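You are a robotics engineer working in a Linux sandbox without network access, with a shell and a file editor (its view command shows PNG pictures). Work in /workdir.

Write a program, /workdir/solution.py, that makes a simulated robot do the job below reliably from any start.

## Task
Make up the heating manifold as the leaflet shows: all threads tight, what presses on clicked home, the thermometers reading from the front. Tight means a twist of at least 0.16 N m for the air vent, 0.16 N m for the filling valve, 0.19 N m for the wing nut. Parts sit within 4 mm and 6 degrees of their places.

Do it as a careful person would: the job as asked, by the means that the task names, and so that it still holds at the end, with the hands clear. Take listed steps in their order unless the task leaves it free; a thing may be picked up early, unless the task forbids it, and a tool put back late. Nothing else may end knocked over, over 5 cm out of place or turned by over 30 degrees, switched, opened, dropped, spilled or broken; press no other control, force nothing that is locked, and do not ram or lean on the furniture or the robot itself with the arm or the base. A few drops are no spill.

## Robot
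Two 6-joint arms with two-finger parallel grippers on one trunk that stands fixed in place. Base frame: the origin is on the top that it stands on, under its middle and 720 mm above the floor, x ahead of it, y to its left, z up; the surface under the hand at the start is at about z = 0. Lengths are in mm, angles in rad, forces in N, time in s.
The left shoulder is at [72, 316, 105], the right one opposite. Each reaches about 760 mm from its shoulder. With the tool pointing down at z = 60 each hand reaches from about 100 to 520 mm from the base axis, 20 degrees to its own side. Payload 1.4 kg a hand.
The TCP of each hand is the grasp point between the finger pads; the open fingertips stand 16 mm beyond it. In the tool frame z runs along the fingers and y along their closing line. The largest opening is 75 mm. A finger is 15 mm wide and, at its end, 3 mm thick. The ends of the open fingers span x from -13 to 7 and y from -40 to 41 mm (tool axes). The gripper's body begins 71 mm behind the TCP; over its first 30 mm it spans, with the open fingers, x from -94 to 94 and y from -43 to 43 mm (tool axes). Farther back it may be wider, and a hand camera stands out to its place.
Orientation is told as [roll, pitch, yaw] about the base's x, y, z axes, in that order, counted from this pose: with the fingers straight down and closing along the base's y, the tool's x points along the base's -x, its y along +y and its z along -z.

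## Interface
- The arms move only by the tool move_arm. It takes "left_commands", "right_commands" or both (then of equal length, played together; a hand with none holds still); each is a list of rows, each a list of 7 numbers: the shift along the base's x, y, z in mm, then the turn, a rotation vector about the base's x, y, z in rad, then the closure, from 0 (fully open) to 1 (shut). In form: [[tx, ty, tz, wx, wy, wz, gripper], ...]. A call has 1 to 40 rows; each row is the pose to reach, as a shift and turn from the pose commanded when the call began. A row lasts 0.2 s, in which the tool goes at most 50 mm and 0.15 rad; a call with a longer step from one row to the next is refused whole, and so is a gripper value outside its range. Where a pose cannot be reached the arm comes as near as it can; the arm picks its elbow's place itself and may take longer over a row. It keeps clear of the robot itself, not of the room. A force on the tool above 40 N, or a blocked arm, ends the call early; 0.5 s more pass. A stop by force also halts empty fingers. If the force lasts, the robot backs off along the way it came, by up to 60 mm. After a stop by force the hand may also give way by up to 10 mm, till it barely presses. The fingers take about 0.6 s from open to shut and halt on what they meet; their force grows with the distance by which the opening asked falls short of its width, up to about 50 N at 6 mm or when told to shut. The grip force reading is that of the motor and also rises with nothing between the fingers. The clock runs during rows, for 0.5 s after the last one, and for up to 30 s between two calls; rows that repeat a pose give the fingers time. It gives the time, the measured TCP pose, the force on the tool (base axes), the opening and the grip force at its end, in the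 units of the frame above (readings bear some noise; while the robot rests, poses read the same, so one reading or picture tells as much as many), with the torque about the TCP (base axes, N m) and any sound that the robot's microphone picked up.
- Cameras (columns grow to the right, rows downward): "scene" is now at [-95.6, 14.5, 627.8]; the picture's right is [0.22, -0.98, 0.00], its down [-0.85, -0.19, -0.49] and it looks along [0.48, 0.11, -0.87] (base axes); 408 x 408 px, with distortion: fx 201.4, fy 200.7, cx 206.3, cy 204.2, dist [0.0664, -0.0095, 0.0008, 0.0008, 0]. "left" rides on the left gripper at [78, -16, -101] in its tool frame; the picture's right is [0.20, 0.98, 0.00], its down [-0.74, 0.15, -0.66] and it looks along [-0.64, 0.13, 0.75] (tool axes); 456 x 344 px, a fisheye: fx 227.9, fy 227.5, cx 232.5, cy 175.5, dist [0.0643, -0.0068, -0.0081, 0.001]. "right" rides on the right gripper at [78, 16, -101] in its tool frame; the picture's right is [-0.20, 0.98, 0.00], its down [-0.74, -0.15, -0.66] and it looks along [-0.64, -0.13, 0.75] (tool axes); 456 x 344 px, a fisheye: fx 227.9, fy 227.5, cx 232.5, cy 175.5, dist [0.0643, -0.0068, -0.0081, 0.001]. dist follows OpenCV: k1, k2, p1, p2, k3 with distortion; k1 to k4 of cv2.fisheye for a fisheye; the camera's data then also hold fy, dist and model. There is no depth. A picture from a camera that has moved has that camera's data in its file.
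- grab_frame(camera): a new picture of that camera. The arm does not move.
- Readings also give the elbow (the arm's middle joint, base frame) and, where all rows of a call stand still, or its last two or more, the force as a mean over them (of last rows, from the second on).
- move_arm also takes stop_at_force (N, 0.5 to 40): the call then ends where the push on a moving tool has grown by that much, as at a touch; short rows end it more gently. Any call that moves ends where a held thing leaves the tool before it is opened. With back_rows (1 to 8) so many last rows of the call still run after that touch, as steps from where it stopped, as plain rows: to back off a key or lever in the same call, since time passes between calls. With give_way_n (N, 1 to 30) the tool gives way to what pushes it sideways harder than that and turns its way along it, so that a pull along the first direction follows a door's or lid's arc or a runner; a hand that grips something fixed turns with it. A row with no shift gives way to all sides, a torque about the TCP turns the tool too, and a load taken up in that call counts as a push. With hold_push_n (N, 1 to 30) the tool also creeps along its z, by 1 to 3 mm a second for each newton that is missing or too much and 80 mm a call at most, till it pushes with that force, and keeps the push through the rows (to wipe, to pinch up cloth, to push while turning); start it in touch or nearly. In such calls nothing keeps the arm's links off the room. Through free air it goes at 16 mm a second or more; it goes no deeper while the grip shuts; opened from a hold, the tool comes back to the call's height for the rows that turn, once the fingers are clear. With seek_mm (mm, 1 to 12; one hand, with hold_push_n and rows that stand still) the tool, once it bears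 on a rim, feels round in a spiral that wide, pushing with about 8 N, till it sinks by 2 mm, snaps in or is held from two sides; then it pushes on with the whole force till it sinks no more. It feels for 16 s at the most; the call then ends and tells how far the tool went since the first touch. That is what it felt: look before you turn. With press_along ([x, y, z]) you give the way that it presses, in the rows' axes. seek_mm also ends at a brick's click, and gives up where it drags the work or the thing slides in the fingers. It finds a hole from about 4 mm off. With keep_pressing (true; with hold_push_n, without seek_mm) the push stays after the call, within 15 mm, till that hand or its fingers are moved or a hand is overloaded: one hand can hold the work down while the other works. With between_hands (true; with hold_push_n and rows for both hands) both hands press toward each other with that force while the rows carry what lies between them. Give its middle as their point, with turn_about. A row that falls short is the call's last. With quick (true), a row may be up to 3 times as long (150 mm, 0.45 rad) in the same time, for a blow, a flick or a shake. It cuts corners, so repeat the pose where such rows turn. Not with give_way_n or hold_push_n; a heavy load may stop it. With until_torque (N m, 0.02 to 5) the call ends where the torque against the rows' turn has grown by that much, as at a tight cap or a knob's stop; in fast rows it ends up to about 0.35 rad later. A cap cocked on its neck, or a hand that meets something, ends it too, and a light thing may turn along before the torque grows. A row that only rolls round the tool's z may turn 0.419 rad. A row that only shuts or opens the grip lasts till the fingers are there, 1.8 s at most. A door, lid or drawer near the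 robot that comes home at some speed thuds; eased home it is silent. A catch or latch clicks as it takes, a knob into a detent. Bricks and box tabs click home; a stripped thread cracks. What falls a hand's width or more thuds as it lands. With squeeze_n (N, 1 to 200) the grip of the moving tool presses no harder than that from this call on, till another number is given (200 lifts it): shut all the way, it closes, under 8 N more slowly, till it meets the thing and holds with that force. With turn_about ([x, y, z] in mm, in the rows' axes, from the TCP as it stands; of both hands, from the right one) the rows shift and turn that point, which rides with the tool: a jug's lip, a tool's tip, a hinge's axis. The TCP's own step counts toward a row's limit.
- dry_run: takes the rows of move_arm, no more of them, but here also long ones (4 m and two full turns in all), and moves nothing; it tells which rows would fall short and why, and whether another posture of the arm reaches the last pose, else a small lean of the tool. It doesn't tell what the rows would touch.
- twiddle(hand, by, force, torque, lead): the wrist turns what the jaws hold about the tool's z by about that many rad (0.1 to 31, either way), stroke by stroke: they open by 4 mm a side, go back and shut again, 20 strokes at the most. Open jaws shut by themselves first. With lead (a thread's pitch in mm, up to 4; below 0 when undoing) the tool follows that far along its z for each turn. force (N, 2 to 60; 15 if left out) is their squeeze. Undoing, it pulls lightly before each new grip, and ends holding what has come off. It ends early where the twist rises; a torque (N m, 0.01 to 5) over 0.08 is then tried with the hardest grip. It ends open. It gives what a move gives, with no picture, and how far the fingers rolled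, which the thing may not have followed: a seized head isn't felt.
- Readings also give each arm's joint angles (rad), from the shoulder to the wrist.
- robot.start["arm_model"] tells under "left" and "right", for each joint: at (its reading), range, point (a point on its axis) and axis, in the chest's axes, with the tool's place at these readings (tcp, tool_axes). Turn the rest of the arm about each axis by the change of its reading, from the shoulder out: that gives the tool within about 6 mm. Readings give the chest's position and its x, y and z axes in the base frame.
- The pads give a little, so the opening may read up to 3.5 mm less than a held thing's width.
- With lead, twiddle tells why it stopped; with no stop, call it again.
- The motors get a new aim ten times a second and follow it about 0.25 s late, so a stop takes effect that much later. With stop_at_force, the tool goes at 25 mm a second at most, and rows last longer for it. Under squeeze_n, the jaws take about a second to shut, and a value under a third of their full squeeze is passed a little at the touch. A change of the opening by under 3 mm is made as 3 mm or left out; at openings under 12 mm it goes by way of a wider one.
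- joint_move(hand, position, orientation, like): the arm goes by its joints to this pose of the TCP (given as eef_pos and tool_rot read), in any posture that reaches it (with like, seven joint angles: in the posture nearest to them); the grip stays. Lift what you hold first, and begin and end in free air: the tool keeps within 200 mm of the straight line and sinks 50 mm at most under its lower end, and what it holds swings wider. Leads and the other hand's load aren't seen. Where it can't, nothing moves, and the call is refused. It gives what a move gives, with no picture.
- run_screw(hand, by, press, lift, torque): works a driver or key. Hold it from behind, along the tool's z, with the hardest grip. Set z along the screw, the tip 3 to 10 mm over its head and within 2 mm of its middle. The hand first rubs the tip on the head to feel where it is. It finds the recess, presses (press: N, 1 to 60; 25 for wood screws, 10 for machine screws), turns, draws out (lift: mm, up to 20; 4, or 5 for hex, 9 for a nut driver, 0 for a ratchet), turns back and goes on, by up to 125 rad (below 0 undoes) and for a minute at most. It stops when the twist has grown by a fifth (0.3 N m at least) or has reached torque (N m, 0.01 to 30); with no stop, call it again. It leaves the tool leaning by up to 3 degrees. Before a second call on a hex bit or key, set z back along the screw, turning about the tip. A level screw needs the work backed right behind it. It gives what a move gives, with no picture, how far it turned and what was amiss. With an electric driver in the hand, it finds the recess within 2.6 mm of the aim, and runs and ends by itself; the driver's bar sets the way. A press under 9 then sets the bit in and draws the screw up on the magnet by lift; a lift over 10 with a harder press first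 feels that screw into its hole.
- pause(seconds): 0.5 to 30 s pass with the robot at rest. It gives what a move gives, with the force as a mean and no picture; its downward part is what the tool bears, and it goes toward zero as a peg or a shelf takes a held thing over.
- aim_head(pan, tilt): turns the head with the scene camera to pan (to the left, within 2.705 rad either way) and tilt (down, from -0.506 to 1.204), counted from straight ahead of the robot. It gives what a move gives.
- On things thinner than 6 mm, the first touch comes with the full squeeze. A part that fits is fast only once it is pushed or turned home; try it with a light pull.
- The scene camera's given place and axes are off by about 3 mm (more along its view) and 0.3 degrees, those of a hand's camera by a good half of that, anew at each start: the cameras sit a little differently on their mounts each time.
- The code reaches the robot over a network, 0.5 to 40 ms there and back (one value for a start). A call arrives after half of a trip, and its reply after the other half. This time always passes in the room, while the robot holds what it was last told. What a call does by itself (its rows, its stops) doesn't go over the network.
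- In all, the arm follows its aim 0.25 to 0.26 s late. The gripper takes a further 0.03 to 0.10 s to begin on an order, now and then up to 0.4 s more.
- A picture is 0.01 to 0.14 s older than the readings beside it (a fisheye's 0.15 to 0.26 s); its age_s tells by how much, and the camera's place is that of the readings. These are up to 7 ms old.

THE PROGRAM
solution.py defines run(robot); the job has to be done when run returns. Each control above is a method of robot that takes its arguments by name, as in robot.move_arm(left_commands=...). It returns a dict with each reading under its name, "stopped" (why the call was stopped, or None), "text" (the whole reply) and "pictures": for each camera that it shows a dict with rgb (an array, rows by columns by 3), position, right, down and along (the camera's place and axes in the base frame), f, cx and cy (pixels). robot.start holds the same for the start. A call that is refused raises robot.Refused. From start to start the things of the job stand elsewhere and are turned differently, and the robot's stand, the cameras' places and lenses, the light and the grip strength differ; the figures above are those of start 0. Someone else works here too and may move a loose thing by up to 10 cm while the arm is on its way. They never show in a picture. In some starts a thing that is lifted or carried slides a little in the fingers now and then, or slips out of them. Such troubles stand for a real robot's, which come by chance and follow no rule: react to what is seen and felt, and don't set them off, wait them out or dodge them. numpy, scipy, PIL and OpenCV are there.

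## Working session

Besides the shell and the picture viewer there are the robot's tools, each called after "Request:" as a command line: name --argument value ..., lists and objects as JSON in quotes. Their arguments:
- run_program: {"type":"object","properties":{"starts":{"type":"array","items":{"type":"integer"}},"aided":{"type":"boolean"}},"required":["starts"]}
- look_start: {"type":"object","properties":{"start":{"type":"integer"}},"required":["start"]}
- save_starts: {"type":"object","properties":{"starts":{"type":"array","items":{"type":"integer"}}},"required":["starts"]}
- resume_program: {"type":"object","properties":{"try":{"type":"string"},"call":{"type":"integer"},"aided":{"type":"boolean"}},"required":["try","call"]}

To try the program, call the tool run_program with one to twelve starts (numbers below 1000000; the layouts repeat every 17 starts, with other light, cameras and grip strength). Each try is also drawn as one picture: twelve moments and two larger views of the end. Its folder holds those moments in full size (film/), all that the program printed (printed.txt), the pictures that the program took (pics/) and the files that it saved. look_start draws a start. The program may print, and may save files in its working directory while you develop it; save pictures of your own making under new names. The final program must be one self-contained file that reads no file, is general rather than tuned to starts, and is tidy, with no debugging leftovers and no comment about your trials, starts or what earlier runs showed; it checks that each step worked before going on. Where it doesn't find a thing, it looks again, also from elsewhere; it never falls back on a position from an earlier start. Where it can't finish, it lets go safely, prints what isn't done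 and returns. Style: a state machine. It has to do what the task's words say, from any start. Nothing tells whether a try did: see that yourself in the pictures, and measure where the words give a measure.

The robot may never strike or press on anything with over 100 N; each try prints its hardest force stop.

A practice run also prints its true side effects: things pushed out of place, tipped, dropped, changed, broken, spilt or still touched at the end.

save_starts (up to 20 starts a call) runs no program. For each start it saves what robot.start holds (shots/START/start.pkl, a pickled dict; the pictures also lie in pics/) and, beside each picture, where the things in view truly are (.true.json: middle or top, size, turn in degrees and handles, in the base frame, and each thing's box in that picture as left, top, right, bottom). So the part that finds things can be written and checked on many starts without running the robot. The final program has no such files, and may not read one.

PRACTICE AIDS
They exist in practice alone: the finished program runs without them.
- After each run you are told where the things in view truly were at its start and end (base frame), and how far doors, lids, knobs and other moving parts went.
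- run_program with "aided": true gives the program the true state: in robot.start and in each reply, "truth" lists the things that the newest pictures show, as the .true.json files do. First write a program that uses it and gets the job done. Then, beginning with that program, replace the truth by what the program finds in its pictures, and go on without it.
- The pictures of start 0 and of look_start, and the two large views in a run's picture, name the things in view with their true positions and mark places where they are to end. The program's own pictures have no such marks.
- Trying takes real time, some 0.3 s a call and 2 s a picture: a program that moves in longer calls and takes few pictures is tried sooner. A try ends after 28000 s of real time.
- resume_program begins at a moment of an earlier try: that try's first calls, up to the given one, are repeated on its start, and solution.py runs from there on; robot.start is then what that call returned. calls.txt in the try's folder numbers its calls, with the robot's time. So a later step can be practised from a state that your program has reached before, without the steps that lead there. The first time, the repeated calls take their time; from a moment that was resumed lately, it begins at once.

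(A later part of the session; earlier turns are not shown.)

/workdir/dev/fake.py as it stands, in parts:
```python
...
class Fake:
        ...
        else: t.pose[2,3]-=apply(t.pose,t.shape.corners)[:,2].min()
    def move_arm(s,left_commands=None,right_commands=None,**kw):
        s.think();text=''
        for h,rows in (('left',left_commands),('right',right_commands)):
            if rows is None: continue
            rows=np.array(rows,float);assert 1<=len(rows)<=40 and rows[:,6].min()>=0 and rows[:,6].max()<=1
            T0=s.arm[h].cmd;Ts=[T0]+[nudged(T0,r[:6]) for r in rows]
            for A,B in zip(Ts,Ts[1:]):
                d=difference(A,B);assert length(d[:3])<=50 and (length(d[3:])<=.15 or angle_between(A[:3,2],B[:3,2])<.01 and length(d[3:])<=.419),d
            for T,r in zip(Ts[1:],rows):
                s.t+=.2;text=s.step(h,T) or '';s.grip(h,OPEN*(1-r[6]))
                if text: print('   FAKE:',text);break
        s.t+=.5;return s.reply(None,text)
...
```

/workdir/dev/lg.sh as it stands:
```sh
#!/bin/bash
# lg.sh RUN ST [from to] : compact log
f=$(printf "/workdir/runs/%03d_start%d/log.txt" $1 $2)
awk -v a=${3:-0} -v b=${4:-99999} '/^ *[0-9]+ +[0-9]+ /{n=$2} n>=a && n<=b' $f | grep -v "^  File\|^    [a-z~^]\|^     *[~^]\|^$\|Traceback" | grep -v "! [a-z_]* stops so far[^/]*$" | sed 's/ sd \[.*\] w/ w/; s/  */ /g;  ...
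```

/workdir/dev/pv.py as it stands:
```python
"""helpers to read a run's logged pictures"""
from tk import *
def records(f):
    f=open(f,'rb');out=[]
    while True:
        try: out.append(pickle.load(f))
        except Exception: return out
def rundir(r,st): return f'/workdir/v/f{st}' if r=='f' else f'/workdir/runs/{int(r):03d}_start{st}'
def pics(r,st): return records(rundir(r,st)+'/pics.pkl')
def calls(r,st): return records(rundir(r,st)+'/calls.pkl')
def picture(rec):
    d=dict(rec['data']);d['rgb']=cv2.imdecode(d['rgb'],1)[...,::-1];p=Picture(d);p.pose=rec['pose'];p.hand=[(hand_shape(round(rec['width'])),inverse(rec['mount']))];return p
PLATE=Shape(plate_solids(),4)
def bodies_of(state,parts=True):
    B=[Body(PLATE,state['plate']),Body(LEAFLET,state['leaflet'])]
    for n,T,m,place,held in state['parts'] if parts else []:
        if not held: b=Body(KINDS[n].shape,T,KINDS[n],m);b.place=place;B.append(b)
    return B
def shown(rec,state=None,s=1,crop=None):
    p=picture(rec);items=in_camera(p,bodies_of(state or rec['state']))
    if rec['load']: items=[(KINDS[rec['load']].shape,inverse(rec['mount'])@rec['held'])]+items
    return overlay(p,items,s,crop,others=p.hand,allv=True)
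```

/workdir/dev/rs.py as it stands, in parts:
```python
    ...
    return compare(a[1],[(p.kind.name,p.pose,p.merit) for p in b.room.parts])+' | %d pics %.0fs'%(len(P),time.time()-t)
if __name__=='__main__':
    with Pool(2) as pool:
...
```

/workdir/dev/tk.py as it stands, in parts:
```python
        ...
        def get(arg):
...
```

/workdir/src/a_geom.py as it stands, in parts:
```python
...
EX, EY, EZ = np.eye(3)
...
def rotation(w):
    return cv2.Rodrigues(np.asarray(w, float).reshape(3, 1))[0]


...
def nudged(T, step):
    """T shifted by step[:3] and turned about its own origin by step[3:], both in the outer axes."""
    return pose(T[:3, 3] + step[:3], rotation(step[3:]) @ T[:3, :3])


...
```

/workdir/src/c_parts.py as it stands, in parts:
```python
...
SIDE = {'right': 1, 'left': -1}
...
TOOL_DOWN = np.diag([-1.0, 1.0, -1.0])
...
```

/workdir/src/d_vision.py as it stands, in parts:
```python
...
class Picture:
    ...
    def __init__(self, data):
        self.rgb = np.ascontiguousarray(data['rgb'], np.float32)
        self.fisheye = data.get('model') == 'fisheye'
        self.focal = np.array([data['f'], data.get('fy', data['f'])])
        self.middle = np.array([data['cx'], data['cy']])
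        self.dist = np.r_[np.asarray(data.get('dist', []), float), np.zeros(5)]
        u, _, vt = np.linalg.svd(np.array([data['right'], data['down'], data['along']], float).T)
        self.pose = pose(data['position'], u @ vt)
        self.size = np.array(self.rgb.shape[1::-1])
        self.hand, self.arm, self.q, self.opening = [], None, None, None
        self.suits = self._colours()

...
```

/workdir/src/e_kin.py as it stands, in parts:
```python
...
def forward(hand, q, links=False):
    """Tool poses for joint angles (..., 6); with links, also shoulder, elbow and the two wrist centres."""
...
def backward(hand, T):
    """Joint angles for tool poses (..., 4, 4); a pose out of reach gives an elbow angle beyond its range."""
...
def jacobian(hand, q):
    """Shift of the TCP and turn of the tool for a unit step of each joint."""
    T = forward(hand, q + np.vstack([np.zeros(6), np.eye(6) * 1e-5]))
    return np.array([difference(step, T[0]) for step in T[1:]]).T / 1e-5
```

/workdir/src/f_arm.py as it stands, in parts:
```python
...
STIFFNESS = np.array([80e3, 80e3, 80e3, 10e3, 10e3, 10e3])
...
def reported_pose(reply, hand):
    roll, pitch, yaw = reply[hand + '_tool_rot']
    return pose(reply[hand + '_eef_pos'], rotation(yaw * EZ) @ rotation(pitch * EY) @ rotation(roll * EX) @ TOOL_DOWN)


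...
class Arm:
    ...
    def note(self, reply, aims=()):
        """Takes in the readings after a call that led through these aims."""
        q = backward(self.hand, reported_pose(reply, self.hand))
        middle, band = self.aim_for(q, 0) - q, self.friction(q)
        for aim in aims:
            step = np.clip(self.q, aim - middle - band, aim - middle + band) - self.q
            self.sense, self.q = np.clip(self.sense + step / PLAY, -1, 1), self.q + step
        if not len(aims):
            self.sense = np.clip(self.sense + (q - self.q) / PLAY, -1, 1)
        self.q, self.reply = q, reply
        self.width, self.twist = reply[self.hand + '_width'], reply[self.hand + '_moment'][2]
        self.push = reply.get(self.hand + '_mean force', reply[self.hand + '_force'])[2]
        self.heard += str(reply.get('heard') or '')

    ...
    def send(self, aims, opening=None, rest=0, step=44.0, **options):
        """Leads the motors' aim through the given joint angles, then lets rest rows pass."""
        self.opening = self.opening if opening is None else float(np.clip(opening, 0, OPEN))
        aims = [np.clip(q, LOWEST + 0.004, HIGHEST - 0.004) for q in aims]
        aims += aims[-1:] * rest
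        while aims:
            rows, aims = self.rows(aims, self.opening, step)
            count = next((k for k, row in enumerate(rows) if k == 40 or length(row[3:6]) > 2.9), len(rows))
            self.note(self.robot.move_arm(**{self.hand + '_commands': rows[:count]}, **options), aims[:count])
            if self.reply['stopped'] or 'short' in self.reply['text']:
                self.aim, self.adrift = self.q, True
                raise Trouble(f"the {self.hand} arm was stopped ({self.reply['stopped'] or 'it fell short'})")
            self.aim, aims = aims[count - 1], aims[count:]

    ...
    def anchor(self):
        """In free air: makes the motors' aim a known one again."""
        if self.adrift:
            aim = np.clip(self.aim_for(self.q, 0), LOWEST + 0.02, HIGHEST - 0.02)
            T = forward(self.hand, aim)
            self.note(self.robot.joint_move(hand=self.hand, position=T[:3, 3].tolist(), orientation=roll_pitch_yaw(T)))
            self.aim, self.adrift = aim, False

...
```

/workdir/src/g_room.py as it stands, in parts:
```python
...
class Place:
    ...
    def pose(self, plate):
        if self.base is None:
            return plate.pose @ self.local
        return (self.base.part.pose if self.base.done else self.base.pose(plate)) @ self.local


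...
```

```bash
cd /workdir && W=190 dev/lg.sh 16 0 | grep -v "STATE\|checkpoint" | grep -B12 -A8 "held thing left" | head -40; echo ======; W=170 dev/lg.sh 16 3 | grep -v "STATE\|checkpoint" | grep -B9 -A9 "held thing left" | head -30
```

```text
 550 323 remeasure red bar q .467 first .467 hidden False n 154 moved [-0.0 -0.6 0.1|-.008 .007 -.008]
 556 326 grip red bar above 1.34 off [-1.1 0.9 1.5|.018 -.034 .006] width 44.6 of 36 loose False
 560 328 TROUBLE the fingers did not close on the red bar as they should
 560 328 PLAN red bar [177 448 23.5] merit .421 left cost 5.48 final True tilt .148
 561 331 remeasure red bar q .485 first .485 hidden False n 184 moved [0.4 -0.2 -1.6|-.013 .006 -.001]
 564 333 remeasure red bar q 0.45 first 0.45 hidden False n 150 moved [-0.8 -0.4 0.7|.006 .010 .002]
 569 336 grip red bar above 1.44 off [-0.3 1.2 1.5|.024 -.020 -.003] width 44.6 of 36 loose False
 573 338 TROUBLE the fingers did not close on the red bar as they should
 573 338 PLAN red bar [177 448 22.6] merit .421 left cost 5.93 final False tilt .509
 580 342 remeasure red bar q .628 first .628 hidden False n 267 moved [2.5 3.3 3.5|.022 -.002 .008]
 584 344 remeasure red bar q .385 first .385 hidden False n 134 moved [-0.7 1.1 -0.3|.011 -.008 .007]
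 589 347 grip red bar above .372 off [0.8 0.8 0.1|.068 -.027 -.025] width 36.2 of 36 loose False
 592 348 ! move_arm stopped in row 9 (left hand): the held thing left the tool; the commanded pose is now the measured one
 592 348 TROUBLE the left arm was stopped (stopped in row 9 (left hand): the held thing left the tool; the commanded pose is now the measured one)
 595 351 NO PLAN red bar []
 598 354 PLAN red bar [185 455 25.9] merit .359 left cost 2.24 final True tilt .262
 603 357 remeasure flow meter q .971 first .971 hidden False n 42.5 moved [2.3 -7.9 0.4|-.006 -.009 -.058]
 603 357 remeasure red bar q .484 first .484 hidden False n 168 moved [-1.2 -3.0 -4.0|-.022 -.009 -.004]
 606 359 remeasure red bar q .477 first .477 hidden False n 165 moved [0.4 -0.4 0.6|-.008 .012 -.000]
 611 362 grip red bar above .772 off [0.3 0.9 0.8|.006 -.033 -.000] width 44.8 of 36 loose False
 615 364 TROUBLE the fingers did not close on the red bar as they should
 615 364 PLAN red bar [184 452 22.4] merit .359 left cost 5.34 final True tilt .155
======
 321 169 remeasure control unit q .496 first .496 hidden False n 179 moved [0.9 -4.8 0.7|.003 -.008 -.013]
 321 169 remeasure flow meter q .932 first .932 hidden False n 58.5 moved [0.4 0.2 -1.4|.004 -.004 -.046]
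 321 169 CLEAR wing nut [416 -218 8.95] 6.81
 328 172 remeasure actuator q .248 first .248 hidden False n 27.4 moved [6.4 2.1 1.3|.002 -.002 .048]
 328 172 remeasure wing nut q .369 first .369 hidden False n 38.7 moved [9.8 1.5 -0.0|.047 .039 .015]
 332 174 remeasure wing nut q .237 first .237 hidden False n 28.8 moved [1.5 -1.5 1.2|-.001 .000 .059]
 338 178 grip wing nut above -.019 off [-0.2 1.7 -0.0|-.014 .028 .000] width 41.8 of 44 loose False
 341 180 hold wing nut sup .591 first 0.42 n 33.6 moved [-6.6 0.1 8.4|-.008 .055 .008] w 41.8
 346 183 hold wing nut sup .676 first .676 n 39.8 moved [2.0 -0.0 1.1|.014 -.012 -.015] w 41.8
 350 185 ! move_arm stopped in row 4 (left hand): the held thing left the tool; the commanded pose is now the measured one
 350 185 TROUBLE the left arm was stopped (stopped in row 4 (left hand): the held thing left the tool; the commanded pose is now the measured one)
 353 188 PLAN control unit [460 383 17.2] merit .949 left cost 1.91 final True tilt .531
 358 191 remeasure flow meter q .901 first .901 hidden False n 49.4 moved [0.8 1.0 1.2|.002 -.006 -.001]
 358 191 remeasure flow meter q .906 first .906 hidden False n 50.2 moved [0.0 -1.7 -0.7|-.002 -.012 .038]
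 358 191 remeasure control unit q .818 first .818 hidden False n 220 moved [-0.3 -0.2 0.9|-.006 .007 -.002]
 360 193 remeasure control unit q .806 first .806 hidden False n 194 moved [.015 -.118 .118 -.003 -0 -.002]
 367 197 grip control unit above .387 off [0.5 0.2 0.1|.013 .016 .004] width 43.4 of 44 loose False
 369 199 hold control unit sup .869 first .869 n 139 moved [0.5 0.1 0.2|.004 -.002 .008] w 43.4
 372 202 hold control unit sup .867 first .867 n 107 moved [-.012 -.181 -.173 .003 .003 -.004] w 43.4
 372 202 manifold sup .856 n 322 off [1.6 1.3 -1.1|-.001 -.000 .003]
```

```bash
cd /workdir && W=150 dev/lg.sh 16 1 171 222 | grep -v "STATE\|checkpoint\|remeasure [fatcw]"; echo; W=260 dev/lg.sh 16 1 218 224 | grep "!" | head -3
```

```text
 335 171 remeasure red thermometer q 0.87 first 0.87 hidden False n 80.3 moved [-0.7 0.3 0.5|.003 -.006 -.009]
 335 171 dial .543 turn .017
 335 171 PLAN red bar [210 188 26.4] merit 0.5 right cost 1.41 final True tilt .525
 346 176 remeasure red bar q .362 first .362 hidden False n 141 moved [2.7 1.6 -2.5|.013 .019 -.009]
 349 178 remeasure red bar q .266 first .266 hidden False n 135 moved [-0.5 -2.3 3.0|-.006 -.014 .004]
 357 183 grip red bar above 1.13 off [1.2 -2.3 0.6|-.019 -.007 .012] width 44.7 of 36 loose False
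 360 185 TROUBLE the fingers did not close on the red bar as they should
 360 185 PLAN red bar [213 189 23.8] merit 0.5 left cost 1.43 final True tilt .507
 372 190 remeasure red bar q .568 first .568 hidden False n 229 moved [1.9 -1.0 2.2|-.012 -.006 -.007]
 375 192 remeasure red bar q .602 first .602 hidden False n 247 moved [1.6 0.0 -0.4|-.003 -.010 .006]
 382 196 grip red bar above -4.04 off [-3.3 1.1 -2.7|-.040 -.044 .015] width 36.3 of 36 loose False
 385 198 hold red bar sup .718 first .718 n 176 moved [-0.2 -0.6 1.5|.003 -.007 -.006] w 36
 388 201 hold red bar sup .717 first .717 n 175 moved [0.2 0.7 -1.0|-.015 .007 .009] w 35.8
 388 201 manifold sup .963 n 183 off [-1.2 1.1 -2.1|.000 -.002 -.001]
 388 201 SEEN [4.6 -2.6 53.1|-.053 -.072 -.006] view -1.42
 391 203 hold red bar sup .723 first .723 n 171 moved [.012 .042 -.067 -.002 .001 .001] w 35.8
 391 203 manifold sup .928 n 235 off [-0.1 2.1 -2.5|-.003 .002 .002]
 391 203 SEEN [2.3 -1.3 31.0|-.020 -.042 -.005] view -1.42
 401 209 steered [0.1 0.9 0.0|.003 .011 -.003] from [-1.1 0.2 0.0|.004 .020 .005]
 409 213 lowered [-1.9 -0.4 2.5|.015 .010 -.005] F -5.88
 409 214 hold red bar sup .784 first .784 n 191 moved [-.093 -.055 .136 .003 .001 -0] w 35.8
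 409 214 manifold sup .939 n 274 off [-0.7 1.3 -2.0|-.004 .003 .000]
 409 214 SEEN [-0.8 0.3 2.1|.018 .012 -.003] view -1.44
 413 217 manifold sup .882 n 528 off [1.2 1.3 0.1|-.005 -.001 -.003]
 413 217 seated red bar sup .835 n 193 off [-0.5 1.2 0.6|.005 .013 -.004]
 413 217 DONE red bar
 413 217 PLAN blue bar [179 -309 25.9] merit .472 right cost 2 final True tilt .262
 418 220 ! dry_run right hand would fall short: row 14 (row 14: the arm would meet the robot's body; short by 46.0 mm and 0.0 rad; no clear posture re
 418 221 ! dry_run right hand would fall short: row 14, 15 (row 14: the arm would meet the robot's body; short by 6.0 mm and 0.0 rad; no clear posture
 418 222 ! dry_run right hand would fall short: row 15 (row 15: the arm would meet the robot's body; short by 48.0 mm and 0.0 rad; no clear posture re

 418 220 ! dry_run right hand would fall short: row 14 (row 14: the arm would meet the robot's body; short by 46.0 mm and 0.0 rad; no clear posture reaches the last pose from here; it does with the tool turned by [-.192, .175, .035] rad about the base axes)
 418 221 ! dry_run right hand would fall short: row 14, 15 (row 14: the arm would meet the robot's body; short by 6.0 mm and 0.0 rad; no clear posture reaches the last pose from here; it does with the tool turned by [-.192, .175, .035] rad about the base axes)
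 418 222 ! dry_run right hand would fall short: row 15 (row 15: the arm would meet the robot's body; short by 48.0 mm and 0.0 rad; no clear posture reaches the last pose from here; it does with the tool turned by [-.192, .175, .035] rad about the base axes)
```

```bash
cd /workdir && W=140 dev/lg.sh 16 1 254 420 | grep -v "STATE\|checkpoint\|remeasure\|! dry\|hold \|dial" | head -90
```

```text
 418 254 TROUBLE the right arm has no clear way
 418 254 PLAN blue bar [179 -309 25.9] merit .472 right cost 13.9 final False tilt 0.3
 444 268 grip blue bar above 3.83 off [0.6 3.7 2.1|-.125 -.041 .008] width 43.3 of 54 loose True
 467 277 set down blue bar miss [1.1 -2.5 -0.0|-.004 -.010 -.001] above 25.7 F 19.9 lean 0
 471 280 PLAN blue bar [127 -512 29.4] merit .472 right cost 1.54 final True tilt .266
 486 289 grip blue bar above 0.15 off [0.3 -1.2 0.0|.002 .006 -.002] width 35.8 of 36 loose False
 499 295 manifold sup .835 n 315 off [-0.8 -4.2 -0.8|-.006 .005 -.005]
 499 295 SEEN [1.8 5.3 45.6|.083 -.086 -.001] view 1.37
 501 297 manifold sup .863 n 299 off [-0.3 -3.6 -1.3|-.004 .007 -.005]
 501 297 SEEN [0.5 2.8 28.0|.048 -.054 -.004] view 1.38
 511 303 steered [.058 0.11 -0 -0.02 .039 -.002] from [0.9 -1.4 -0.0|-.028 .031 .004]
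 518 307 lowered [-1.9 -1.4 1.0|-.006 -.010 .005] F -4.62
 518 308 manifold sup .808 n 244 off [-0.7 -2.6 -1.1|-.002 .013 .001]
 518 308 SEEN [-1.0 -1.1 0.4|-.007 -.017 .001] view 1.41
 522 311 manifold sup .802 n 570 off [1.1 -2.8 1.1|.001 -.008 .000]
 522 311 seated blue bar sup 0.85 n 262 off [-0.2 -0.7 0.5|-.002 .003 -.001]
 522 311 DONE blue bar
 522 311 PLAN flow meter 1 [321 198 25.3] merit .927 left cost .878 final True tilt .267
 542 321 grip flow meter above -.132 off [-1.5 0.1 0.3|.004 -.018 .005] width 27 of 28 loose False
 547 326 manifold sup 0.71 n 580 off [-0.7 1.4 -0.9|.000 .003 .001]
 547 326 base sup .673 n 337 off [0.3 -0.2 0.1|-.001 -.002 .001]
 547 326 SEEN [3.1 -6.7 31.5|-.034 -.054 -.009] view -.379
 550 328 manifold sup .716 n 559 off [-0.6 0.9 -0.5|-.003 .003 .003]
 550 328 base sup 0.69 n 293 off [0.5 -0.3 -0.1|-.001 -.000 -.001]
 550 328 SEEN [0.1 -1.2 12.8|.012 -.013 -.069] view -.422
 557 332 steered [-0.01 -.062 0 -.022 -.001 .088] from [0.2 0.9 0.0|-.018 .003 .069]
 561 334 lowered [-0.4 0.8 7.1|.024 .001 -.088] F 3.89
 561 335 manifold sup .701 n 510 off [-0.8 2.7 -0.8|-.000 .007 .002]
 561 335 base sup .712 n 281 off [0.6 -0.9 -0.4|-.001 -.000 -.001]
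 561 335 SEEN [-0.1 0.1 7.8|.025 -.002 -.087] view -.435
 563 336 scrub 0 at [-.528 -.077 -.215] short 0 drag 1.2 F 8.27
 564 337 scrub 1 at [.548 0.27 -.311] short .037 drag 1.2 F 8.5
 566 338 scrub 2 at [-1.28 1.94 -.456] short 2.63 drag 1.21 F 4.6
 567 339 scrub 3 at [.462 -5.07 -1.8] short -.534 drag 1.65 F 6.5
 569 340 scrub 4 at [3.92 -0.1 -7.65] short .198 drag 1.56 F 3.5
 573 343 lowered [1.3 -2.9 0.7|.034 .008 -.090] F 1.55
 573 344 manifold sup .684 n 489 off [-1.8 0.2 0.0|-.003 .008 -.002]
 573 344 base sup .732 n 317 off [0.2 -0.3 -0.0|.000 .005 .001]
 573 344 SEEN [2.4 -0.7 0.2|.036 .000 -.088] view -.433
 576 345 press 8 F 5.58 z 56.4 
 577 346 press 11 F 7.4 z 55.6 
 579 347 press 14 F 11.1 z 54.7 
 580 348 press 17 F 18.4 z 54.3 
 581 349 ! move_arm heard: snap
 581 349 press 20 F 19.3 z 52.8 snap
 583 351 manifold sup .675 n 484 off [-2.4 -0.0 -0.9|-.002 .010 -.002]
 583 351 base sup .711 n 308 off [0.3 -0.3 0.0|-.000 .004 .001]
 583 351 SEEN [2.5 -0.8 -1.5|-.003 -.031 -.085] view -.435
 588 354 manifold sup .713 n 619 off [-2.9 -0.6 -0.6|-.003 .005 -.003]
 588 354 base sup .655 n 298 off [0.3 -0.1 0.1|-.001 -.000 .002]
 588 354 seated flow meter sup 1 n 44 off [3.4 -1.2 -3.1|.002 -.004 .005]
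 588 354 DONE flow meter 1
 588 354 PLAN flow meter 2 [349 308 28.1] merit .876 left cost .522 final True tilt .393
 605 363 grip flow meter above -.301 off [-1.1 -2.2 0.1|.011 .005 -.010] width 26.5 of 28 loose False
 614 369 manifold sup .761 n 522 off [-0.5 0.6 -0.7|-.002 .006 -.001]
 614 369 base sup .614 n 134 off [0.3 -0.6 -0.0|-.000 -.002 .002]
 614 369 SEEN [3.3 -0.1 27.8|-.036 -.047 .016] view -1.13
 617 371 manifold sup .757 n 512 off [0.2 2.0 -1.3|.001 .007 .001]
 617 371 base sup .677 n 154 off [-0.1 -0.5 0.1|-.000 .006 .004]
 617 371 SEEN [1.2 -0.8 19.0|-.030 -.023 .053] view -1.1
 632 377 steered [-3.5 2.2 0.0|.015 -.010 -.152] from [-0.7 0.3 0.0|.016 .005 -.053]
 632 378 manifold sup .808 n 627 off [0.8 1.6 0.4|-.003 .004 .002]
 632 378 base sup .784 n 235 off [-0.1 -0.5 -0.1|-.001 .003 .003]
 632 378 SEEN [4.7 -2.3 35.9|-.052 -.031 .153] view -1
 646 384 steered [-0.4 -0.6 0.0|-.009 -.018 -.081] from [-3.8 1.4 0.0|.014 -.012 -.154]
 646 385 manifold sup .797 n 639 off [-1.3 1.5 0.5|-.002 .007 -.003]
 646 385 base sup .678 n 192 off [0.3 -0.5 -0.0|-.000 -.003 .001]
 646 385 SEEN [3.3 0.3 54.0|-.053 -.051 .089] view -1.06
 659 391 steered [-2.6 2.5 0.0|.001 -.029 -.091] from [-2.5 -1.3 0.0|-.006 -.021 -.090]
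 665 393 lowered [4.6 -4.9 5.9|-.003 .028 .089] F 4.44
 665 394 manifold sup 0.75 n 476 off [-0.1 0.6 -1.0|-.004 .005 -.003]
 665 394 base sup .621 n 130 off [-0.1 -0.3 0.1|-.000 .003 .005]
 665 394 SEEN [4.4 -3.7 7.1|.004 .026 .086] view -1.08
 667 396 manifold sup .778 n 523 off [0.3 1.2 -0.3|-.005 .003 -.001]
 667 396 base sup .718 n 164 off [0.5 -0.5 -0.1|.000 -.002 .002]
 667 396 SEEN [5.8 -5.2 16.3|-.013 .013 .089] view -1.08
 686 402 steered [-1.2 0.8 0.0|-.021 .010 .271] from [-5.3 4.8 0.0|.002 -.026 -.089]
 686 403 manifold sup .873 n 567 off [-0.2 1.8 -1.6|-.003 .006 -.000]
 686 403 base sup .915 n 160 off [0.1 -0.7 0.2|-.000 .001 -.001]
 686 403 SEEN [3.3 -1.0 23.9|.001 -.045 -.267] view -1.41
 702 409 steered [1.5 -1.0 0.0|-.028 -.021 .082] from [-2.5 0.4 0.0|-.018 .016 .267]
 702 410 manifold sup .797 n 520 off [-1.7 2.6 -1.7|.001 .004 -.002]
 702 410 base sup .697 n 113 off [-0.0 -0.2 0.1|.000 .004 .004]
 702 410 SEEN [1.2 -0.4 24.4|.002 -.009 -.087] view -1.24
 718 416 steered [4.9 -2.7 0.0|-.031 -.040 .070] from [-0.4 -0.3 0.0|-.022 -.020 .086]
 722 418 lowered [-2.5 1.6 8.3|.025 .031 -.068] F 7.67
 722 419 manifold sup .788 n 462 off [-1.0 1.9 -1.1|-.002 .007 -.003]
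 722 419 base sup .619 n 85.2 off [0.7 -0.7 0.0|-.000 .002 .000]
 722 419 SEEN [-3.7 3.2 8.1|.018 .027 -.064] view -1.24
 723 420 scrub 0 at [1.99 -.791 -.518] short 0 drag 1.2 F 11.2
```

```bash
cd /workdir/dev && cat > jq.py <<'E'
"""jq.py RUN ST from to : joints after each call"""
from pv import *
last={}
for n,k,kw,o in calls(sys.argv[1],int(sys.argv[2])):
    if k!='move_arm' and k!='joint_move': continue
    h=kw.get('hand') or ('left' if 'left_commands' in kw else 'right');T=reported_pose(o,h);q=backward(h,T)
    if int(sys.argv[3])<=n<=int(sys.argv[4]): print(n,h[0],len(kw.get(h+'_commands',[])),'q',q.round(3),'dq',((q-last.get(h,q))*1000).round().astype(int),'p',T[:3,3].round(1),'F',np.round(o[h+'_force']).astype(int),'w',o[h+'_width'])
    last[h]=q
E
python3 jq.py 16 1 368 394 | cut -c1-150; cd ..; W=200 dev/lg.sh 16 1 420 578 | grep "TROUBLE\|DONE\|PLAN\|SHIFT\|! move\|lowered\|grip\|seated"
```

```text
368 l 6 q [ 0.653  0.842  0.719  1.239  1.339 -0.584] dq [  27   55  111 -112  -26 -108] p [454.5 -19.7 103.7] F [1 0 1] w 26.5
370 l 9 q [ 0.651  0.861  0.718  1.24   1.343 -0.539] dq [-1 19 -1  1  3 45] p [453.2 -19.3  94.6] F [-2  1 -1] w 26.5
372 l 5 q [ 0.651  0.858  0.703  1.238  1.342 -0.526] dq [ -1  -3 -15  -2   0  13] p [455.4 -21.3 100.5] F [-3  2 -2] w 26.5
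373 l 16 q [ 0.651  0.858  0.701  1.236  1.376 -0.391] dq [  0   0  -2  -1  34 135] p [454.  -19.8 100.8] F [-1 -1  0] w 26.5
374 l 8 q [ 0.651  0.859  0.686  1.239  1.386 -0.348] dq [  0   2 -16   3  10  43] p [455.1 -20.7 104.3] F [-1  2 -1] w 26.5
375 l 6 q [ 0.651  0.856  0.687  1.258  1.384 -0.366] dq [  0  -3   2  19  -2 -18] p [451.9 -17.6 104.7] F [-2  1 -2] w 26.5
376 l 13 q [ 0.65   0.862  0.674  1.265  1.363 -0.468] dq [  -1    6  -13    8  -21 -102] p [454.3 -18.3 105.4] F [1 0 0] w 26.5
377 l 7 q [ 0.65   0.86   0.654  1.264  1.365 -0.441] dq [  0  -2 -20  -1   2  27] p [456.3 -20.8 112.2] F [ 0 -1 -1] w 26.5
379 l 11 q [ 0.65   0.859  0.64   1.295  1.345 -0.515] dq [  0  -1 -14  31 -20 -74] p [453.  -19.1 115.7] F [ 0  0 -1] w 26.5
380 l 5 q [ 0.65   0.86   0.623  1.297  1.346 -0.529] dq [  0   2 -16   1   1 -14] p [455.5 -20.2 119.5] F [-1  2 -2] w 26.5
381 l 13 q [ 0.652  0.86   0.609  1.296  1.372 -0.426] dq [  2   0 -15  -1  26 103] p [455.5 -20.8 123.6] F [-2  1 -1] w 26.5
382 l 6 q [ 0.653  0.863  0.595  1.316  1.368 -0.434] dq [  1   2 -14  21  -3  -8] p [452.9 -19.8 125.3] F [ 0  0 -2] w 26.5
383 l 5 q [ 0.654  0.861  0.576  1.313  1.376 -0.432] dq [  1  -1 -19  -3   8   1] p [456.3 -21.3 131.5] F [ 0  1 -1] w 26.5
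384 l 11 q [ 0.652  0.863  0.574  1.339  1.355 -0.516] dq [ -2   2  -2  26 -21 -83] p [453.5 -18.2 130.1] F [-1  0 -1] w 26.5
386 l 9 q [ 0.652  0.866  0.55   1.345  1.358 -0.455] dq [  1   3 -24   6   3  61] p [452.8 -20.3 135.1] F [-2  2 -2] w 26.5
387 l 14 q [ 0.652  0.862  0.55   1.366  1.341 -0.565] dq [   0   -4    0   21  -18 -110] p [451.6 -17.6 136.5] F [1 0 0] w 26.5
388 l 7 q [ 0.652  0.866  0.537  1.369  1.335 -0.592] dq [  0   4 -13   3  -6 -27] p [453.1 -18.6 138. ] F [ 0  1 -1] w 26.5
389 l 8 q [ 0.651  0.865  0.537  1.368  1.337 -0.557] dq [ 0 -1  0  0  2 35] p [452.  -18.8 138.5] F [1 0 0] w 26.5
390 l 5 q [ 0.652  0.869  0.527  1.372  1.337 -0.542] dq [  1   4 -10   4   0  15] p [451.7 -19.6 139.3] F [-2  1 -1] w 26.5
391 l 7 q [ 0.653  0.866  0.508  1.37   1.35  -0.506] dq [  1  -3 -19  -2  13  36] p [453.6 -20.6 146. ] F [ 0 -1  0] w 26.5
392 l 17 q [ 0.653  1.01   0.479  1.377  1.349 -0.506] dq [  1 144 -28   7  -1   0] p [456.4 -23.2  83. ] F [ 1 -2  8] w 26.5
393 l 6 q [ 0.653  1.022  0.456  1.39   1.348 -0.506] dq [  0  12 -23  13  -1   0] p [456.5 -23.7  82.8] F [-2  2  4] w 26.5
 744 433 lowered [-3.5 -6.8 7.6|-.013 .023 -.064] F 3.72
 784 451 lowered [0.8 -2.7 -0.1|.005 .032 .137] F 6.51
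 797 461 ! move_arm left hand out of reach, approached as far as the arm can: row 4 (row 4: joint 4 at its end (1 is at the shoulder); short by 13.0 mm and .035 rad)
 797 461 TROUBLE the left arm was stopped (it fell short)
 800 463 ! move_arm left hand out of reach, approached as far as the arm can: row 2 (row 2: joint 4 at its end (1 is at the shoulder); short by 9.0 mm and 0.0 rad)
 800 465 seated flow meter sup .712 n 52 off [1.0 -1.5 0.9|-.037 -.025 .001]
 800 465 PLAN flow meter 2 [460 -20.4 86.9] merit .876 right cost .408 final True tilt .351
 803 466 ! move_arm stopped in row 5 (left hand): the held thing left the tool; the commanded pose is now the measured one
 803 466 TROUBLE the left arm was stopped (stopped in row 5 (left hand): the held thing left the tool; the commanded pose is now the measured one)
 806 470 seated flow meter sup 0 n 0 off [1.0 -1.5 0.9|-.037 -.025 .001]
 806 470 PLAN flow meter 2 [370 383 24.6] merit .868 left cost 1.35 final True tilt .405
 826 482 grip flow meter above -.554 off [0.8 -0.7 -0.9|.005 .001 .024] width 26.5 of 28 loose False
 833 486 ! move_arm heard: snap
 849 494 lowered [0.4 -3.1 54.0|-.047 -.067 .127] F 16.5
 876 509 lowered [2.0 -6.7 44.7|-.052 -.029 .133] F 17.7
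 908 523 lowered [2.3 -2.7 54.1|-.042 -.113 -.275] F 17.7
 934 538 lowered [-3.3 7.6 55.4|-.022 -.097 -.267] F 19.8
 973 556 lowered [0.0 -3.6 53.6|-.080 -.081 -.126] F 17.4
 996 570 lowered [55.5 -2.7 -3.5|-.030 -.151 -.105] F -0.06
1002 574 seated flow meter sup .262 n 11.8 off [-1.2 -0.0 0.1|.001 .004 -.000]
1002 574 DONE flow meter 2
```

View /workdir/runs/016_start1/film.png

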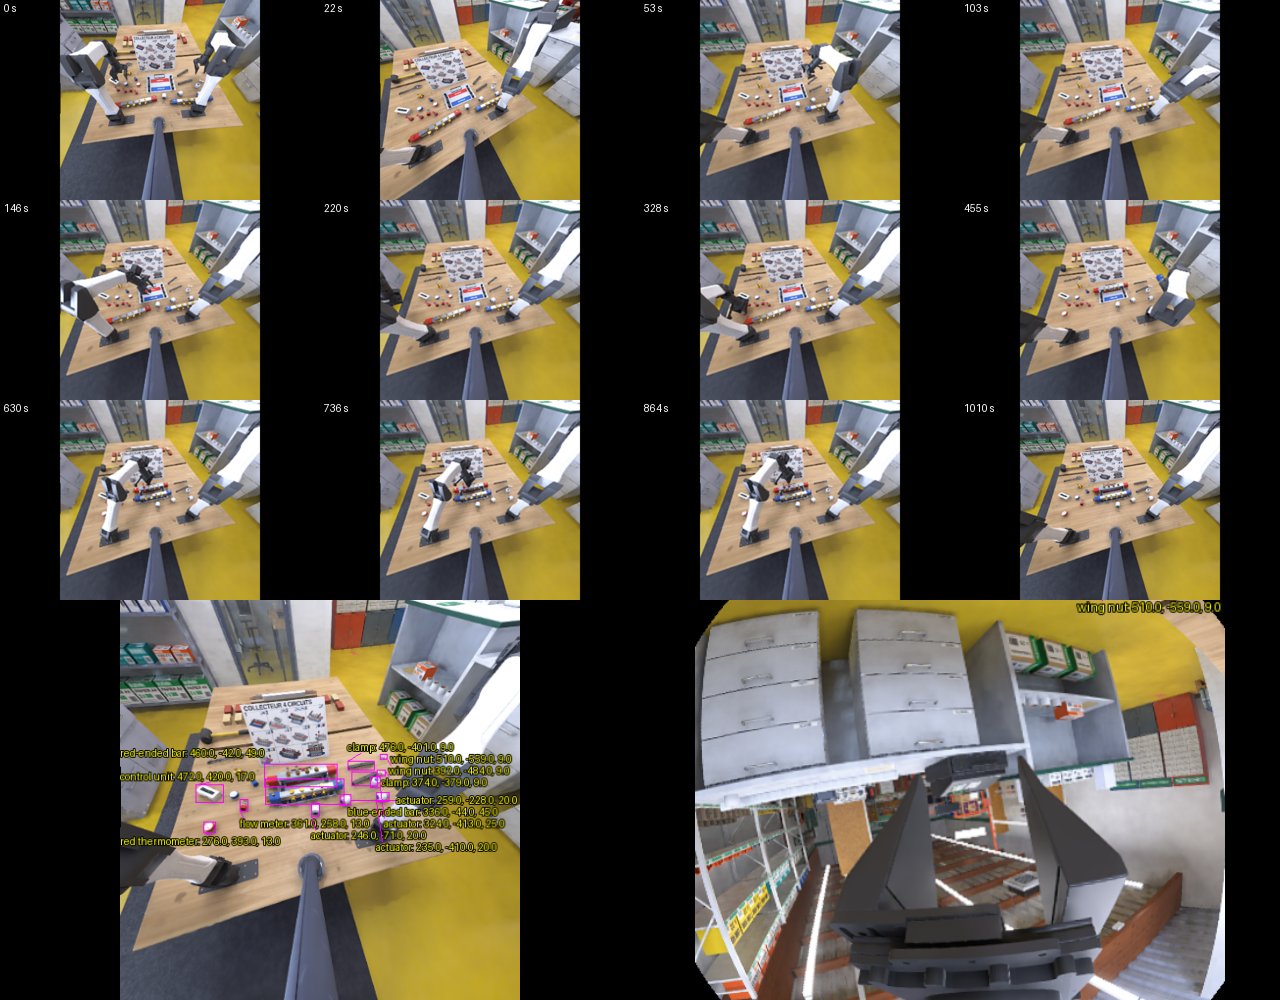

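```bash
cd /workdir/dev && cat > aimchk.py <<'E'
"""aimchk.py RUN ST hand [from to step]: my integrated aim against the aim inferred from the wrench"""
from pv import *
def series(run,st,hand):
    cmd=None;out=[]
    for n,k,kw,o in calls(run,st):
        if k=='joint_move' and kw['hand']==hand:
            r,p,y=kw['orientation'];cmd=pose(kw['position'],rotation(y*EZ)@rotation(p*EY)@rotation(r*EX)@TOOL_DOWN)
        elif k=='move_arm' and hand+'_commands' in kw and cmd is not None:
            cmd=nudged(cmd,np.array(kw[hand+'_commands'][-1][:6]))
        else: continue
        q=backward(hand,reported_pose(o,hand));J=jacobian(hand,q)
        w=np.r_[o.get(hand+'_mean force',o[hand+'_force']),np.array(o[hand+'_moment'])*1000]
        out.append((n,k,q,backward(hand,cmd)-q,-J.T@w/STIFFNESS,o,kw))
    return out
if __name__=='__main__':
    a=[int(x) for x in sys.argv[4:]]+[0,9999,1][len(sys.argv)-4:]
    for n,k,q,mine,inf,o,kw in [s for s in series(sys.argv[1],int(sys.argv[2]),sys.argv[3]) if a[0]<=s[0]<=a[1]][::a[2]]:
        print(n,k[0],'q',q.round(2),'mine',(mine*1000).round().astype(int),'inferred-mine',((inf-mine)*1000).round().astype(int))
E
python3 aimchk.py 16 1 left 0 400 4
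```

```text
3 j q [0.01 0.43 1.33 1.37 1.55 0.02] mine [-1 -3  0  0  2  1] inferred-mine [  2   5   0 -10  -7   1]
81 m q [ 0.91 -0.43  2.31  0.57  1.84  1.58] mine [  9 -15   7 -16  24  14] inferred-mine [ -7  17  -3  32 -30 -17]
93 m q [ 0.9  -0.44  2.3   0.4   1.81 -1.37] mine [ 10 -15  12 -18  25  12] inferred-mine [-10  17  -6  45 -24   0]
105 m q [-0.28  0.89  0.56  1.28  2.02 -1.27] mine [  4   0  45 -18  -5  15] inferred-mine [  5  -7 -56 -67  -8 -26]
117 m q [ 0.46  0.71  0.7   1.44  1.75 -0.56] mine [ -4  30 -31  18  20  11] inferred-mine [  4 -35  22 -83  -7 -19]
154 m q [0.32 0.5  1.4  1.19 1.54 0.09] mine [-3 30  4 11  8 12] inferred-mine [  1 -26  -2 -12   2 -13]
160 m q [0.28 0.62 1.4  1.14 1.54 0.31] mine [-1 -2 -1  0  1  1] inferred-mine [  2   0  -3 -27  -1  -2]
167 m q [-0.31  0.09  2.09  0.98  1.57 -0.53] mine [ -4  -4   0 -22   1   0] inferred-mine [ 5  2 -3 14 -3 -2]
173 m q [-0.98 -0.16  1.26  1.08  1.6  -0.  ] mine [-20  -7 -30  37 -10  17] inferred-mine [ 22   0  25 -45   6 -15]
194 m q [ 0.42 -0.37  2.53  0.79  1.12 -0.95] mine [  5   0   0 -27   2   0] inferred-mine [-5  0  1 30 -6 -2]
200 m q [ 0.65  0.84  0.76  1.16  1.17 -0.84] mine [  3 -73  19 -80  -7   5] inferred-mine [ -2  41 -32 110 -11   4]
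206 m q [ 0.65  0.89  0.73  1.18  1.17 -0.83] mine [  0 -44 -31  -5 -24  -2] inferred-mine [  0   6   8 -31   0   1]
210 m q [ 0.65  0.93  0.73  1.19  1.17 -0.83] mine [ -1   4 -21 -31 -25   3] inferred-mine [  1 -35   1  -9   8  -9]
215 m q [ 0.65  0.97  0.72  1.19  1.17 -0.84] mine [-1 -1 -8  3  0  2] inferred-mine [ 1 -2  6 -2 -3 -1]
317 m q [ 0.38  0.05  2.17  0.76  1.37 -0.79] mine [ -1  11   0 -19  -2 -10] inferred-mine [  2 -12  -3  -3   3   5]
322 m q [ 0.37 -0.11  2.17  0.81  1.37 -0.84] mine [  0 -20  -4  21   2   2] inferred-mine [ 0 19  7  6  4 -3]
330 m q [0.61 0.91 0.62 1.41 1.57 0.  ] mine [  1  -7  -4  17   1 -16] inferred-mine [  0   0  -3 -52  -3  19]
334 m q [0.6  0.93 0.61 1.41 1.57 0.02] mine [ 1 49 -4  1  0 -1] inferred-mine [  0 -26  10 -63  -5   4]
339 m q [0.61 0.96 0.57 1.42 1.56 0.02] mine [  1  35  27 -70 -42  15] inferred-mine [  7   1 -10  43  10  -9]
343 m q [0.6  0.98 0.54 1.44 1.58 0.01] mine [ 0 37 -7  3 -1 -1] inferred-mine [ -1 -28  10 -27   3   1]
348 m q [0.61 0.98 0.56 1.44 1.58 0.01] mine [ -2 104  36  11  -2   2] inferred-mine [ 1  3 22 21 13 -7]
353 m q [0.6  0.86 0.61 1.41 1.57 0.02] mine [  0 -30  -4   7   1   2] inferred-mine [ 1 35 12 63 -3 -6]
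361 m q [0.07 0.13 2.06 0.98 1.97 1.71] mine [ -1  -2   0 -27   1  -1] inferred-mine [ 2  2 -2 16 -7  6]
367 m q [ 0.63  0.79  0.61  1.35  1.37 -0.48] mine [  3  20  -4 -33 -27 -34] inferred-mine [ -4 -25  -2  -5  20  34]
373 m q [ 0.65  0.86  0.7   1.24  1.38 -0.39] mine [ 0 -8 -1 -1 19 15] inferred-mine [  0   4  -1   1 -17  -9]
377 m q [ 0.65  0.86  0.65  1.26  1.36 -0.44] mine [ 0 -6 18 -2 -3 16] inferred-mine [  2   6 -16  24  -3 -10]
382 m q [ 0.65  0.86  0.6   1.32  1.37 -0.43] mine [ -1 -11  11  10   2 -18] inferred-mine [  2   7 -14 -18  -4  15]
387 m q [ 0.65  0.86  0.55  1.37  1.34 -0.57] mine [  0  -4  -2  14 -24 -13] inferred-mine [-2  3  3  3 24 14]
391 m q [ 0.65  0.87  0.51  1.37  1.35 -0.51] mine [-1 -5 17 -1 17 11] inferred-mine [  0   7 -13  37 -11  -3]
397 m q [ 0.65  1.02  0.39  1.47  1.32 -0.64] mine [  0  -7  23  -2 -18  -9] inferred-mine [ -3   1 -29 -38  20   5]
```

```bash
cd /workdir/dev && cat > t45.py <<'E'
from aimchk import *
R=[]
for st in (0,1,2,3,5,7):
  for hand in SIDE:
    S=series(16,st,hand)
    for a,b in zip(S,S[1:]):
        if b[1]!='move_arm' or b[5]['stopped']: continue
        cmd0=forward(hand,a[2]+a[3]);rows=np.array(b[6][hand+'_commands'])
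        A=backward(hand,np.array([nudged(cmd0,r[:6]) for r in rows]))-a[2]
        if np.abs(A[:,2]).max()<0.007 and abs(b[5][hand+'_force'][2])<4: R.append((st,b[0],*a[2],*(b[2]-a[2])*1000,*np.abs(A).max(0)*1000,a[3][2]*1000,len(rows)))
R=np.array(R);print(len(R))
for lo,hi in((.3,.55),(.55,.65),(.65,.75),(.75,.85),(.85,1),(1,1.2),(1.2,1.5),(1.5,2),(2,3)):
    m=(R[:,4]>lo)&(R[:,4]<=hi);d=R[m,10]
    if m.sum(): print(lo,hi,m.sum(),'dq2 pct',np.percentile(d,[5,25,50,75,95]).round(0),'dq1',np.percentile(R[m&(R[:,15]<12),9],[5,50,95]).round(0) if (m&(R[:,15]<12)).sum() else '')
m=R[:,4]<.9
for r in R[m][::4][:40]: print(r[:2].astype(int),r[2:8].round(2),'dq',r[8:14].round().astype(int),'aim',r[14:20].round().astype(int),'prev aim-q %d rows %d'%tuple(r[20:]))
S=series(16,1,'left')
for s in S:
    if s[0] in (375,376,377): print(s[0],s[5]['left_joint angles'],s[5]['t']); 
E
python3 t45.py
```

```text
971
0.3 0.55 45 dq2 pct [-60. -19.   7.  15.  36.] dq1 [-15.  -2.  27.]
0.55 0.65 15 dq2 pct [-19. -15.  -7.  -1.  11.] dq1 [-8. -0.  3.]
0.65 0.75 17 dq2 pct [-17. -13.  -4.  -0.   4.] dq1 [-4. -2.  5.]
0.75 0.85 2 dq2 pct [0. 1. 2. 4. 5.] dq1 
0.85 1 63 dq2 pct [-6. -2. -0.  3. 14.] dq1 [-3. -0.  3.]
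1 1.2 224 dq2 pct [-6. -1. -0.  2.  9.] dq1 [-4. -0.  2.]
1.2 1.5 136 dq2 pct [-8. -3. -1.  1.  4.] dq1 [-3. -0.  1.]
1.5 2 167 dq2 pct [-6. -1. -0.  1.  4.] dq1 [-2. -1.  1.]
2 3 300 dq2 pct [-9. -1.  0.  1.  7.] dq1 [-2. -1.  3.]
[  0 230] [ 0.47  0.85  0.84  1.15  1.22 -1.09] dq [ 0 17  5 -2 -1 -4] aim [ 2 42  3 16 17 25] prev aim-q 7 rows 8
[  1 216] [ 0.65  0.97  0.72  1.19  1.17 -0.84] dq [  -3 -101   -4   14   -2    0] aim [  2 128   1  26   1   1] prev aim-q -7 rows 9
[  1 331] [0.61 0.91 0.62 1.41 1.57 0.  ] dq [ -1   1 -14   4   0   1] aim [ 0  8  2 29  0  0] prev aim-q -3 rows 5
[  1 343] [0.6  0.99 0.54 1.45 1.57 0.01] dq [ 0 -3  5 -2  1  1] aim [ 0 34  2  0  0  0] prev aim-q 17 rows 5
[  1 373] [ 0.65  0.86  0.7   1.24  1.34 -0.53] dq [  0   0  -2  -1  34 135] aim [  0   8   2   3  53 150] prev aim-q 11 rows 16
[  1 377] [ 0.65  0.86  0.67  1.27  1.36 -0.47] dq [  0  -2 -20  -1   2  27] aim [ 0  8  2  3  1 43] prev aim-q 11 rows 7
[  1 383] [ 0.65  0.86  0.6   1.32  1.37 -0.43] dq [  1  -1 -19  -3   8   1] aim [ 0  8  2  3 25  0] prev aim-q 11 rows 5
[  1 389] [ 0.65  0.87  0.54  1.37  1.33 -0.59] dq [ 0 -1  0  0  2 35] aim [ 0  8  2  3  1 51] prev aim-q 10 rows 8
[  1 398] [ 0.65  1.02  0.39  1.47  1.32 -0.64] dq [  0   0   0  11  -6 -39] aim [ 0  8  2  2 26 52] prev aim-q 23 rows 8
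[  1 406] [ 0.65  1.07  0.31  1.52  1.31 -0.7 ] dq [  1  30 -66  34   4  -2] aim [ 0  8  2  2 22  0] prev aim-q -1 rows 5
[  1 415] [ 0.66  1.06  0.34  1.5   1.32 -0.74] dq [ -1  -2 -55  15  10  78] aim [ 0  8  2  2 31 92] prev aim-q -36 rows 11
[  1 438] [ 0.66  1.09  0.31  1.52  1.31 -0.75] dq [  1  -5  37 -28  18  76] aim [ 0  8  2  1 34 90] prev aim-q -1 rows 11
[  1 442] [ 0.66  1.06  0.36  1.44  1.38 -0.4 ] dq [ -1  -5  17  15  -3 -16] aim [ 0  8  2 35  1 28] prev aim-q 20 rows 6
[  1 449] [ 0.66  1.05  0.33  1.46  1.37 -0.46] dq [-1 -9 27  3 -4 11] aim [ 0  8  2 36  1 25] prev aim-q 53 rows 6
[  1 492] [ 0.66  0.79  0.71  1.23  1.37 -0.5 ] dq [ 1  2 -4  2 13 37] aim [ 0  8  2  4 31 54] prev aim-q -2 rows 8
[  1 517] [ 0.65  0.95  0.4   1.47  1.28 -0.8 ] dq [  1  -6  12  -6   2 -12] aim [ 0  8  2  3  1 36] prev aim-q -17 rows 6
[  1 543] [ 0.65  0.93  0.42  1.44  1.29 -0.7 ] dq [  3  -6  13  -5   1 -15] aim [ 0  8  2  3  1 33] prev aim-q -22 rows 6
[  1 547] [ 0.65  0.9   0.49  1.41  1.28 -0.83] dq [ 1 -4  7 -2  6 14] aim [ 0  8  2  3 23 28] prev aim-q -12 rows 6
[  1 553] [ 0.65  0.9   0.51  1.41  1.27 -0.84] dq [  1  -6  14 -32  18 112] aim [  0   8   2  47  36 128] prev aim-q -12 rows 14
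[  3 219] [ 0.54  0.97  0.74  1.07  1.14 -0.99] dq [ -1  11   3   9  -2 -17] aim [ 0 46  1 39  8 29] prev aim-q -1 rows 5
[  3 228] [ 0.52  1.01  0.69  1.1   1.14 -1.  ] dq [  7   4  -4 -16 -28  -5] aim [ 22  38   4 155 103   8] prev aim-q 5 rows 6
375 [0.651, 0.86, 0.0, 0.679, 1.262, 1.384, -0.367] 626.7
376 [0.649, 0.859, 0.0, 0.681, 1.262, 1.363, -0.466] 629.8
377 [0.649, 0.859, 0.0, 0.654, 1.264, 1.365, -0.44] 631.8
```

```bash
cd /workdir/dev && cat > t46.py <<'E'
from aimchk import *
S=series(16,1,'left')
s=[s for s in S if s[0]==377][0];print(s[5]['text']);print(np.array(s[6]['left_commands']).round(4))
D=[]
for st in (0,1,3,5):
  for hand in SIDE:
    for s in series(16,st,hand):
        j=np.delete(np.array(s[5][hand+'_joint angles']),2);D.append((*s[2],*(j-s[2])*1000))
D=np.array(D)
for lo,hi in((.3,.55),(.55,.7),(.7,1),(1,1.5),(1.5,3)):
    m=(D[:,2]>lo)&(D[:,2]<=hi);print(lo,hi,m.sum(),'mean',D[m,6:].mean(0).round(1),'sd',D[m,6:].std(0).round(1))
E
python3 t46.py
```

```text
t: 631.8
left_eef_pos: [456.3, -20.8, 112.2]
left_tool_rot: [-0.023, -0.415, -1.124]
left_force: [0.3, -1.3, -0.6]
left_mean force: [0.8, -0.24, -0.09]
left_moment: [-0.01, -0.04, -0.02]
left_width: 26.5
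left_grasp_force: 49.9
left_joint angles: [0.649, 0.859, 0.0, 0.654, 1.264, 1.365, -0.44]
left_elbow: [235.0, 167.0, 277.0]
right_eef_pos: [239.3, -583.0, 363.4]
right_tool_rot: [-0.002, -0.962, -1.014]
right_force: [0.5, -0.8, -1.4]
right_mean force: [-0.22, -0.31, 0.1]
right_moment: [-0.04, -0.01, 0.03]
right_width: 51.8
right_grasp_force: 0.1
right_joint angles: [-1.002, -0.159, 0.0, 1.223, 1.115, 1.581, 0.007]
right_elbow: [48.0, -281.9, 366.0]
left joints allow a turn about the tool's z of: [1.571, -2.443]
chest position: [-0.1, 0.1, 104.9]
chest axes: [[1.0, 0.0, 0.0], [0.0, 1.0, 0.0], [0.0, 0.0, 1.0]]
head pan, tilt: [-0.25, 0.998]
[[ 2.007  2.515  0.23   0.013 -0.003  0.03   1.   ]
 [ 1.473  2.273  0.243  0.012  0.002  0.042  1.   ]
 [ 1.086  2.093  0.254  0.01   0.005  0.051  1.   ]
 [ 0.701  1.91   0.267  0.009  0.009  0.059  1.   ]
 [ 0.701  1.91   0.267  0.009  0.009  0.059  1.   ]
 [ 0.701  1.91   0.267  0.009  0.009  0.059  1.   ]
 [ 0.701  1.91   0.267  0.009  0.009  0.059  1.   ]]
0.3 0.55 125 mean [-0.1  2.8 -6.6  3.7 -0.1 -0.1] sd [ 0.7  7.7 15.8  8.5  0.9  0.9]
0.55 0.7 59 mean [-0.1 -0.  -0.3  0.5  0.  -0.1] sd [0.7 2.  3.9 2.4 1.  0.9]
0.7 1 182 mean [ 0.  -0.2 -0.5  0.4  0.1  0.1] sd [0.7 1.4 2.3 1.9 0.9 0.9]
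1 1.5 747 mean [-0.1 -0.  -0.5  0.5 -0.   0. ] sd [0.7 1.1 1.6 1.3 0.9 0.9]
1.5 3 567 mean [-0.1 -0.2 -0.4  0.6  0.  -0.1] sd [0.9 0.9 1.  1.1 0.9 1.1]
```

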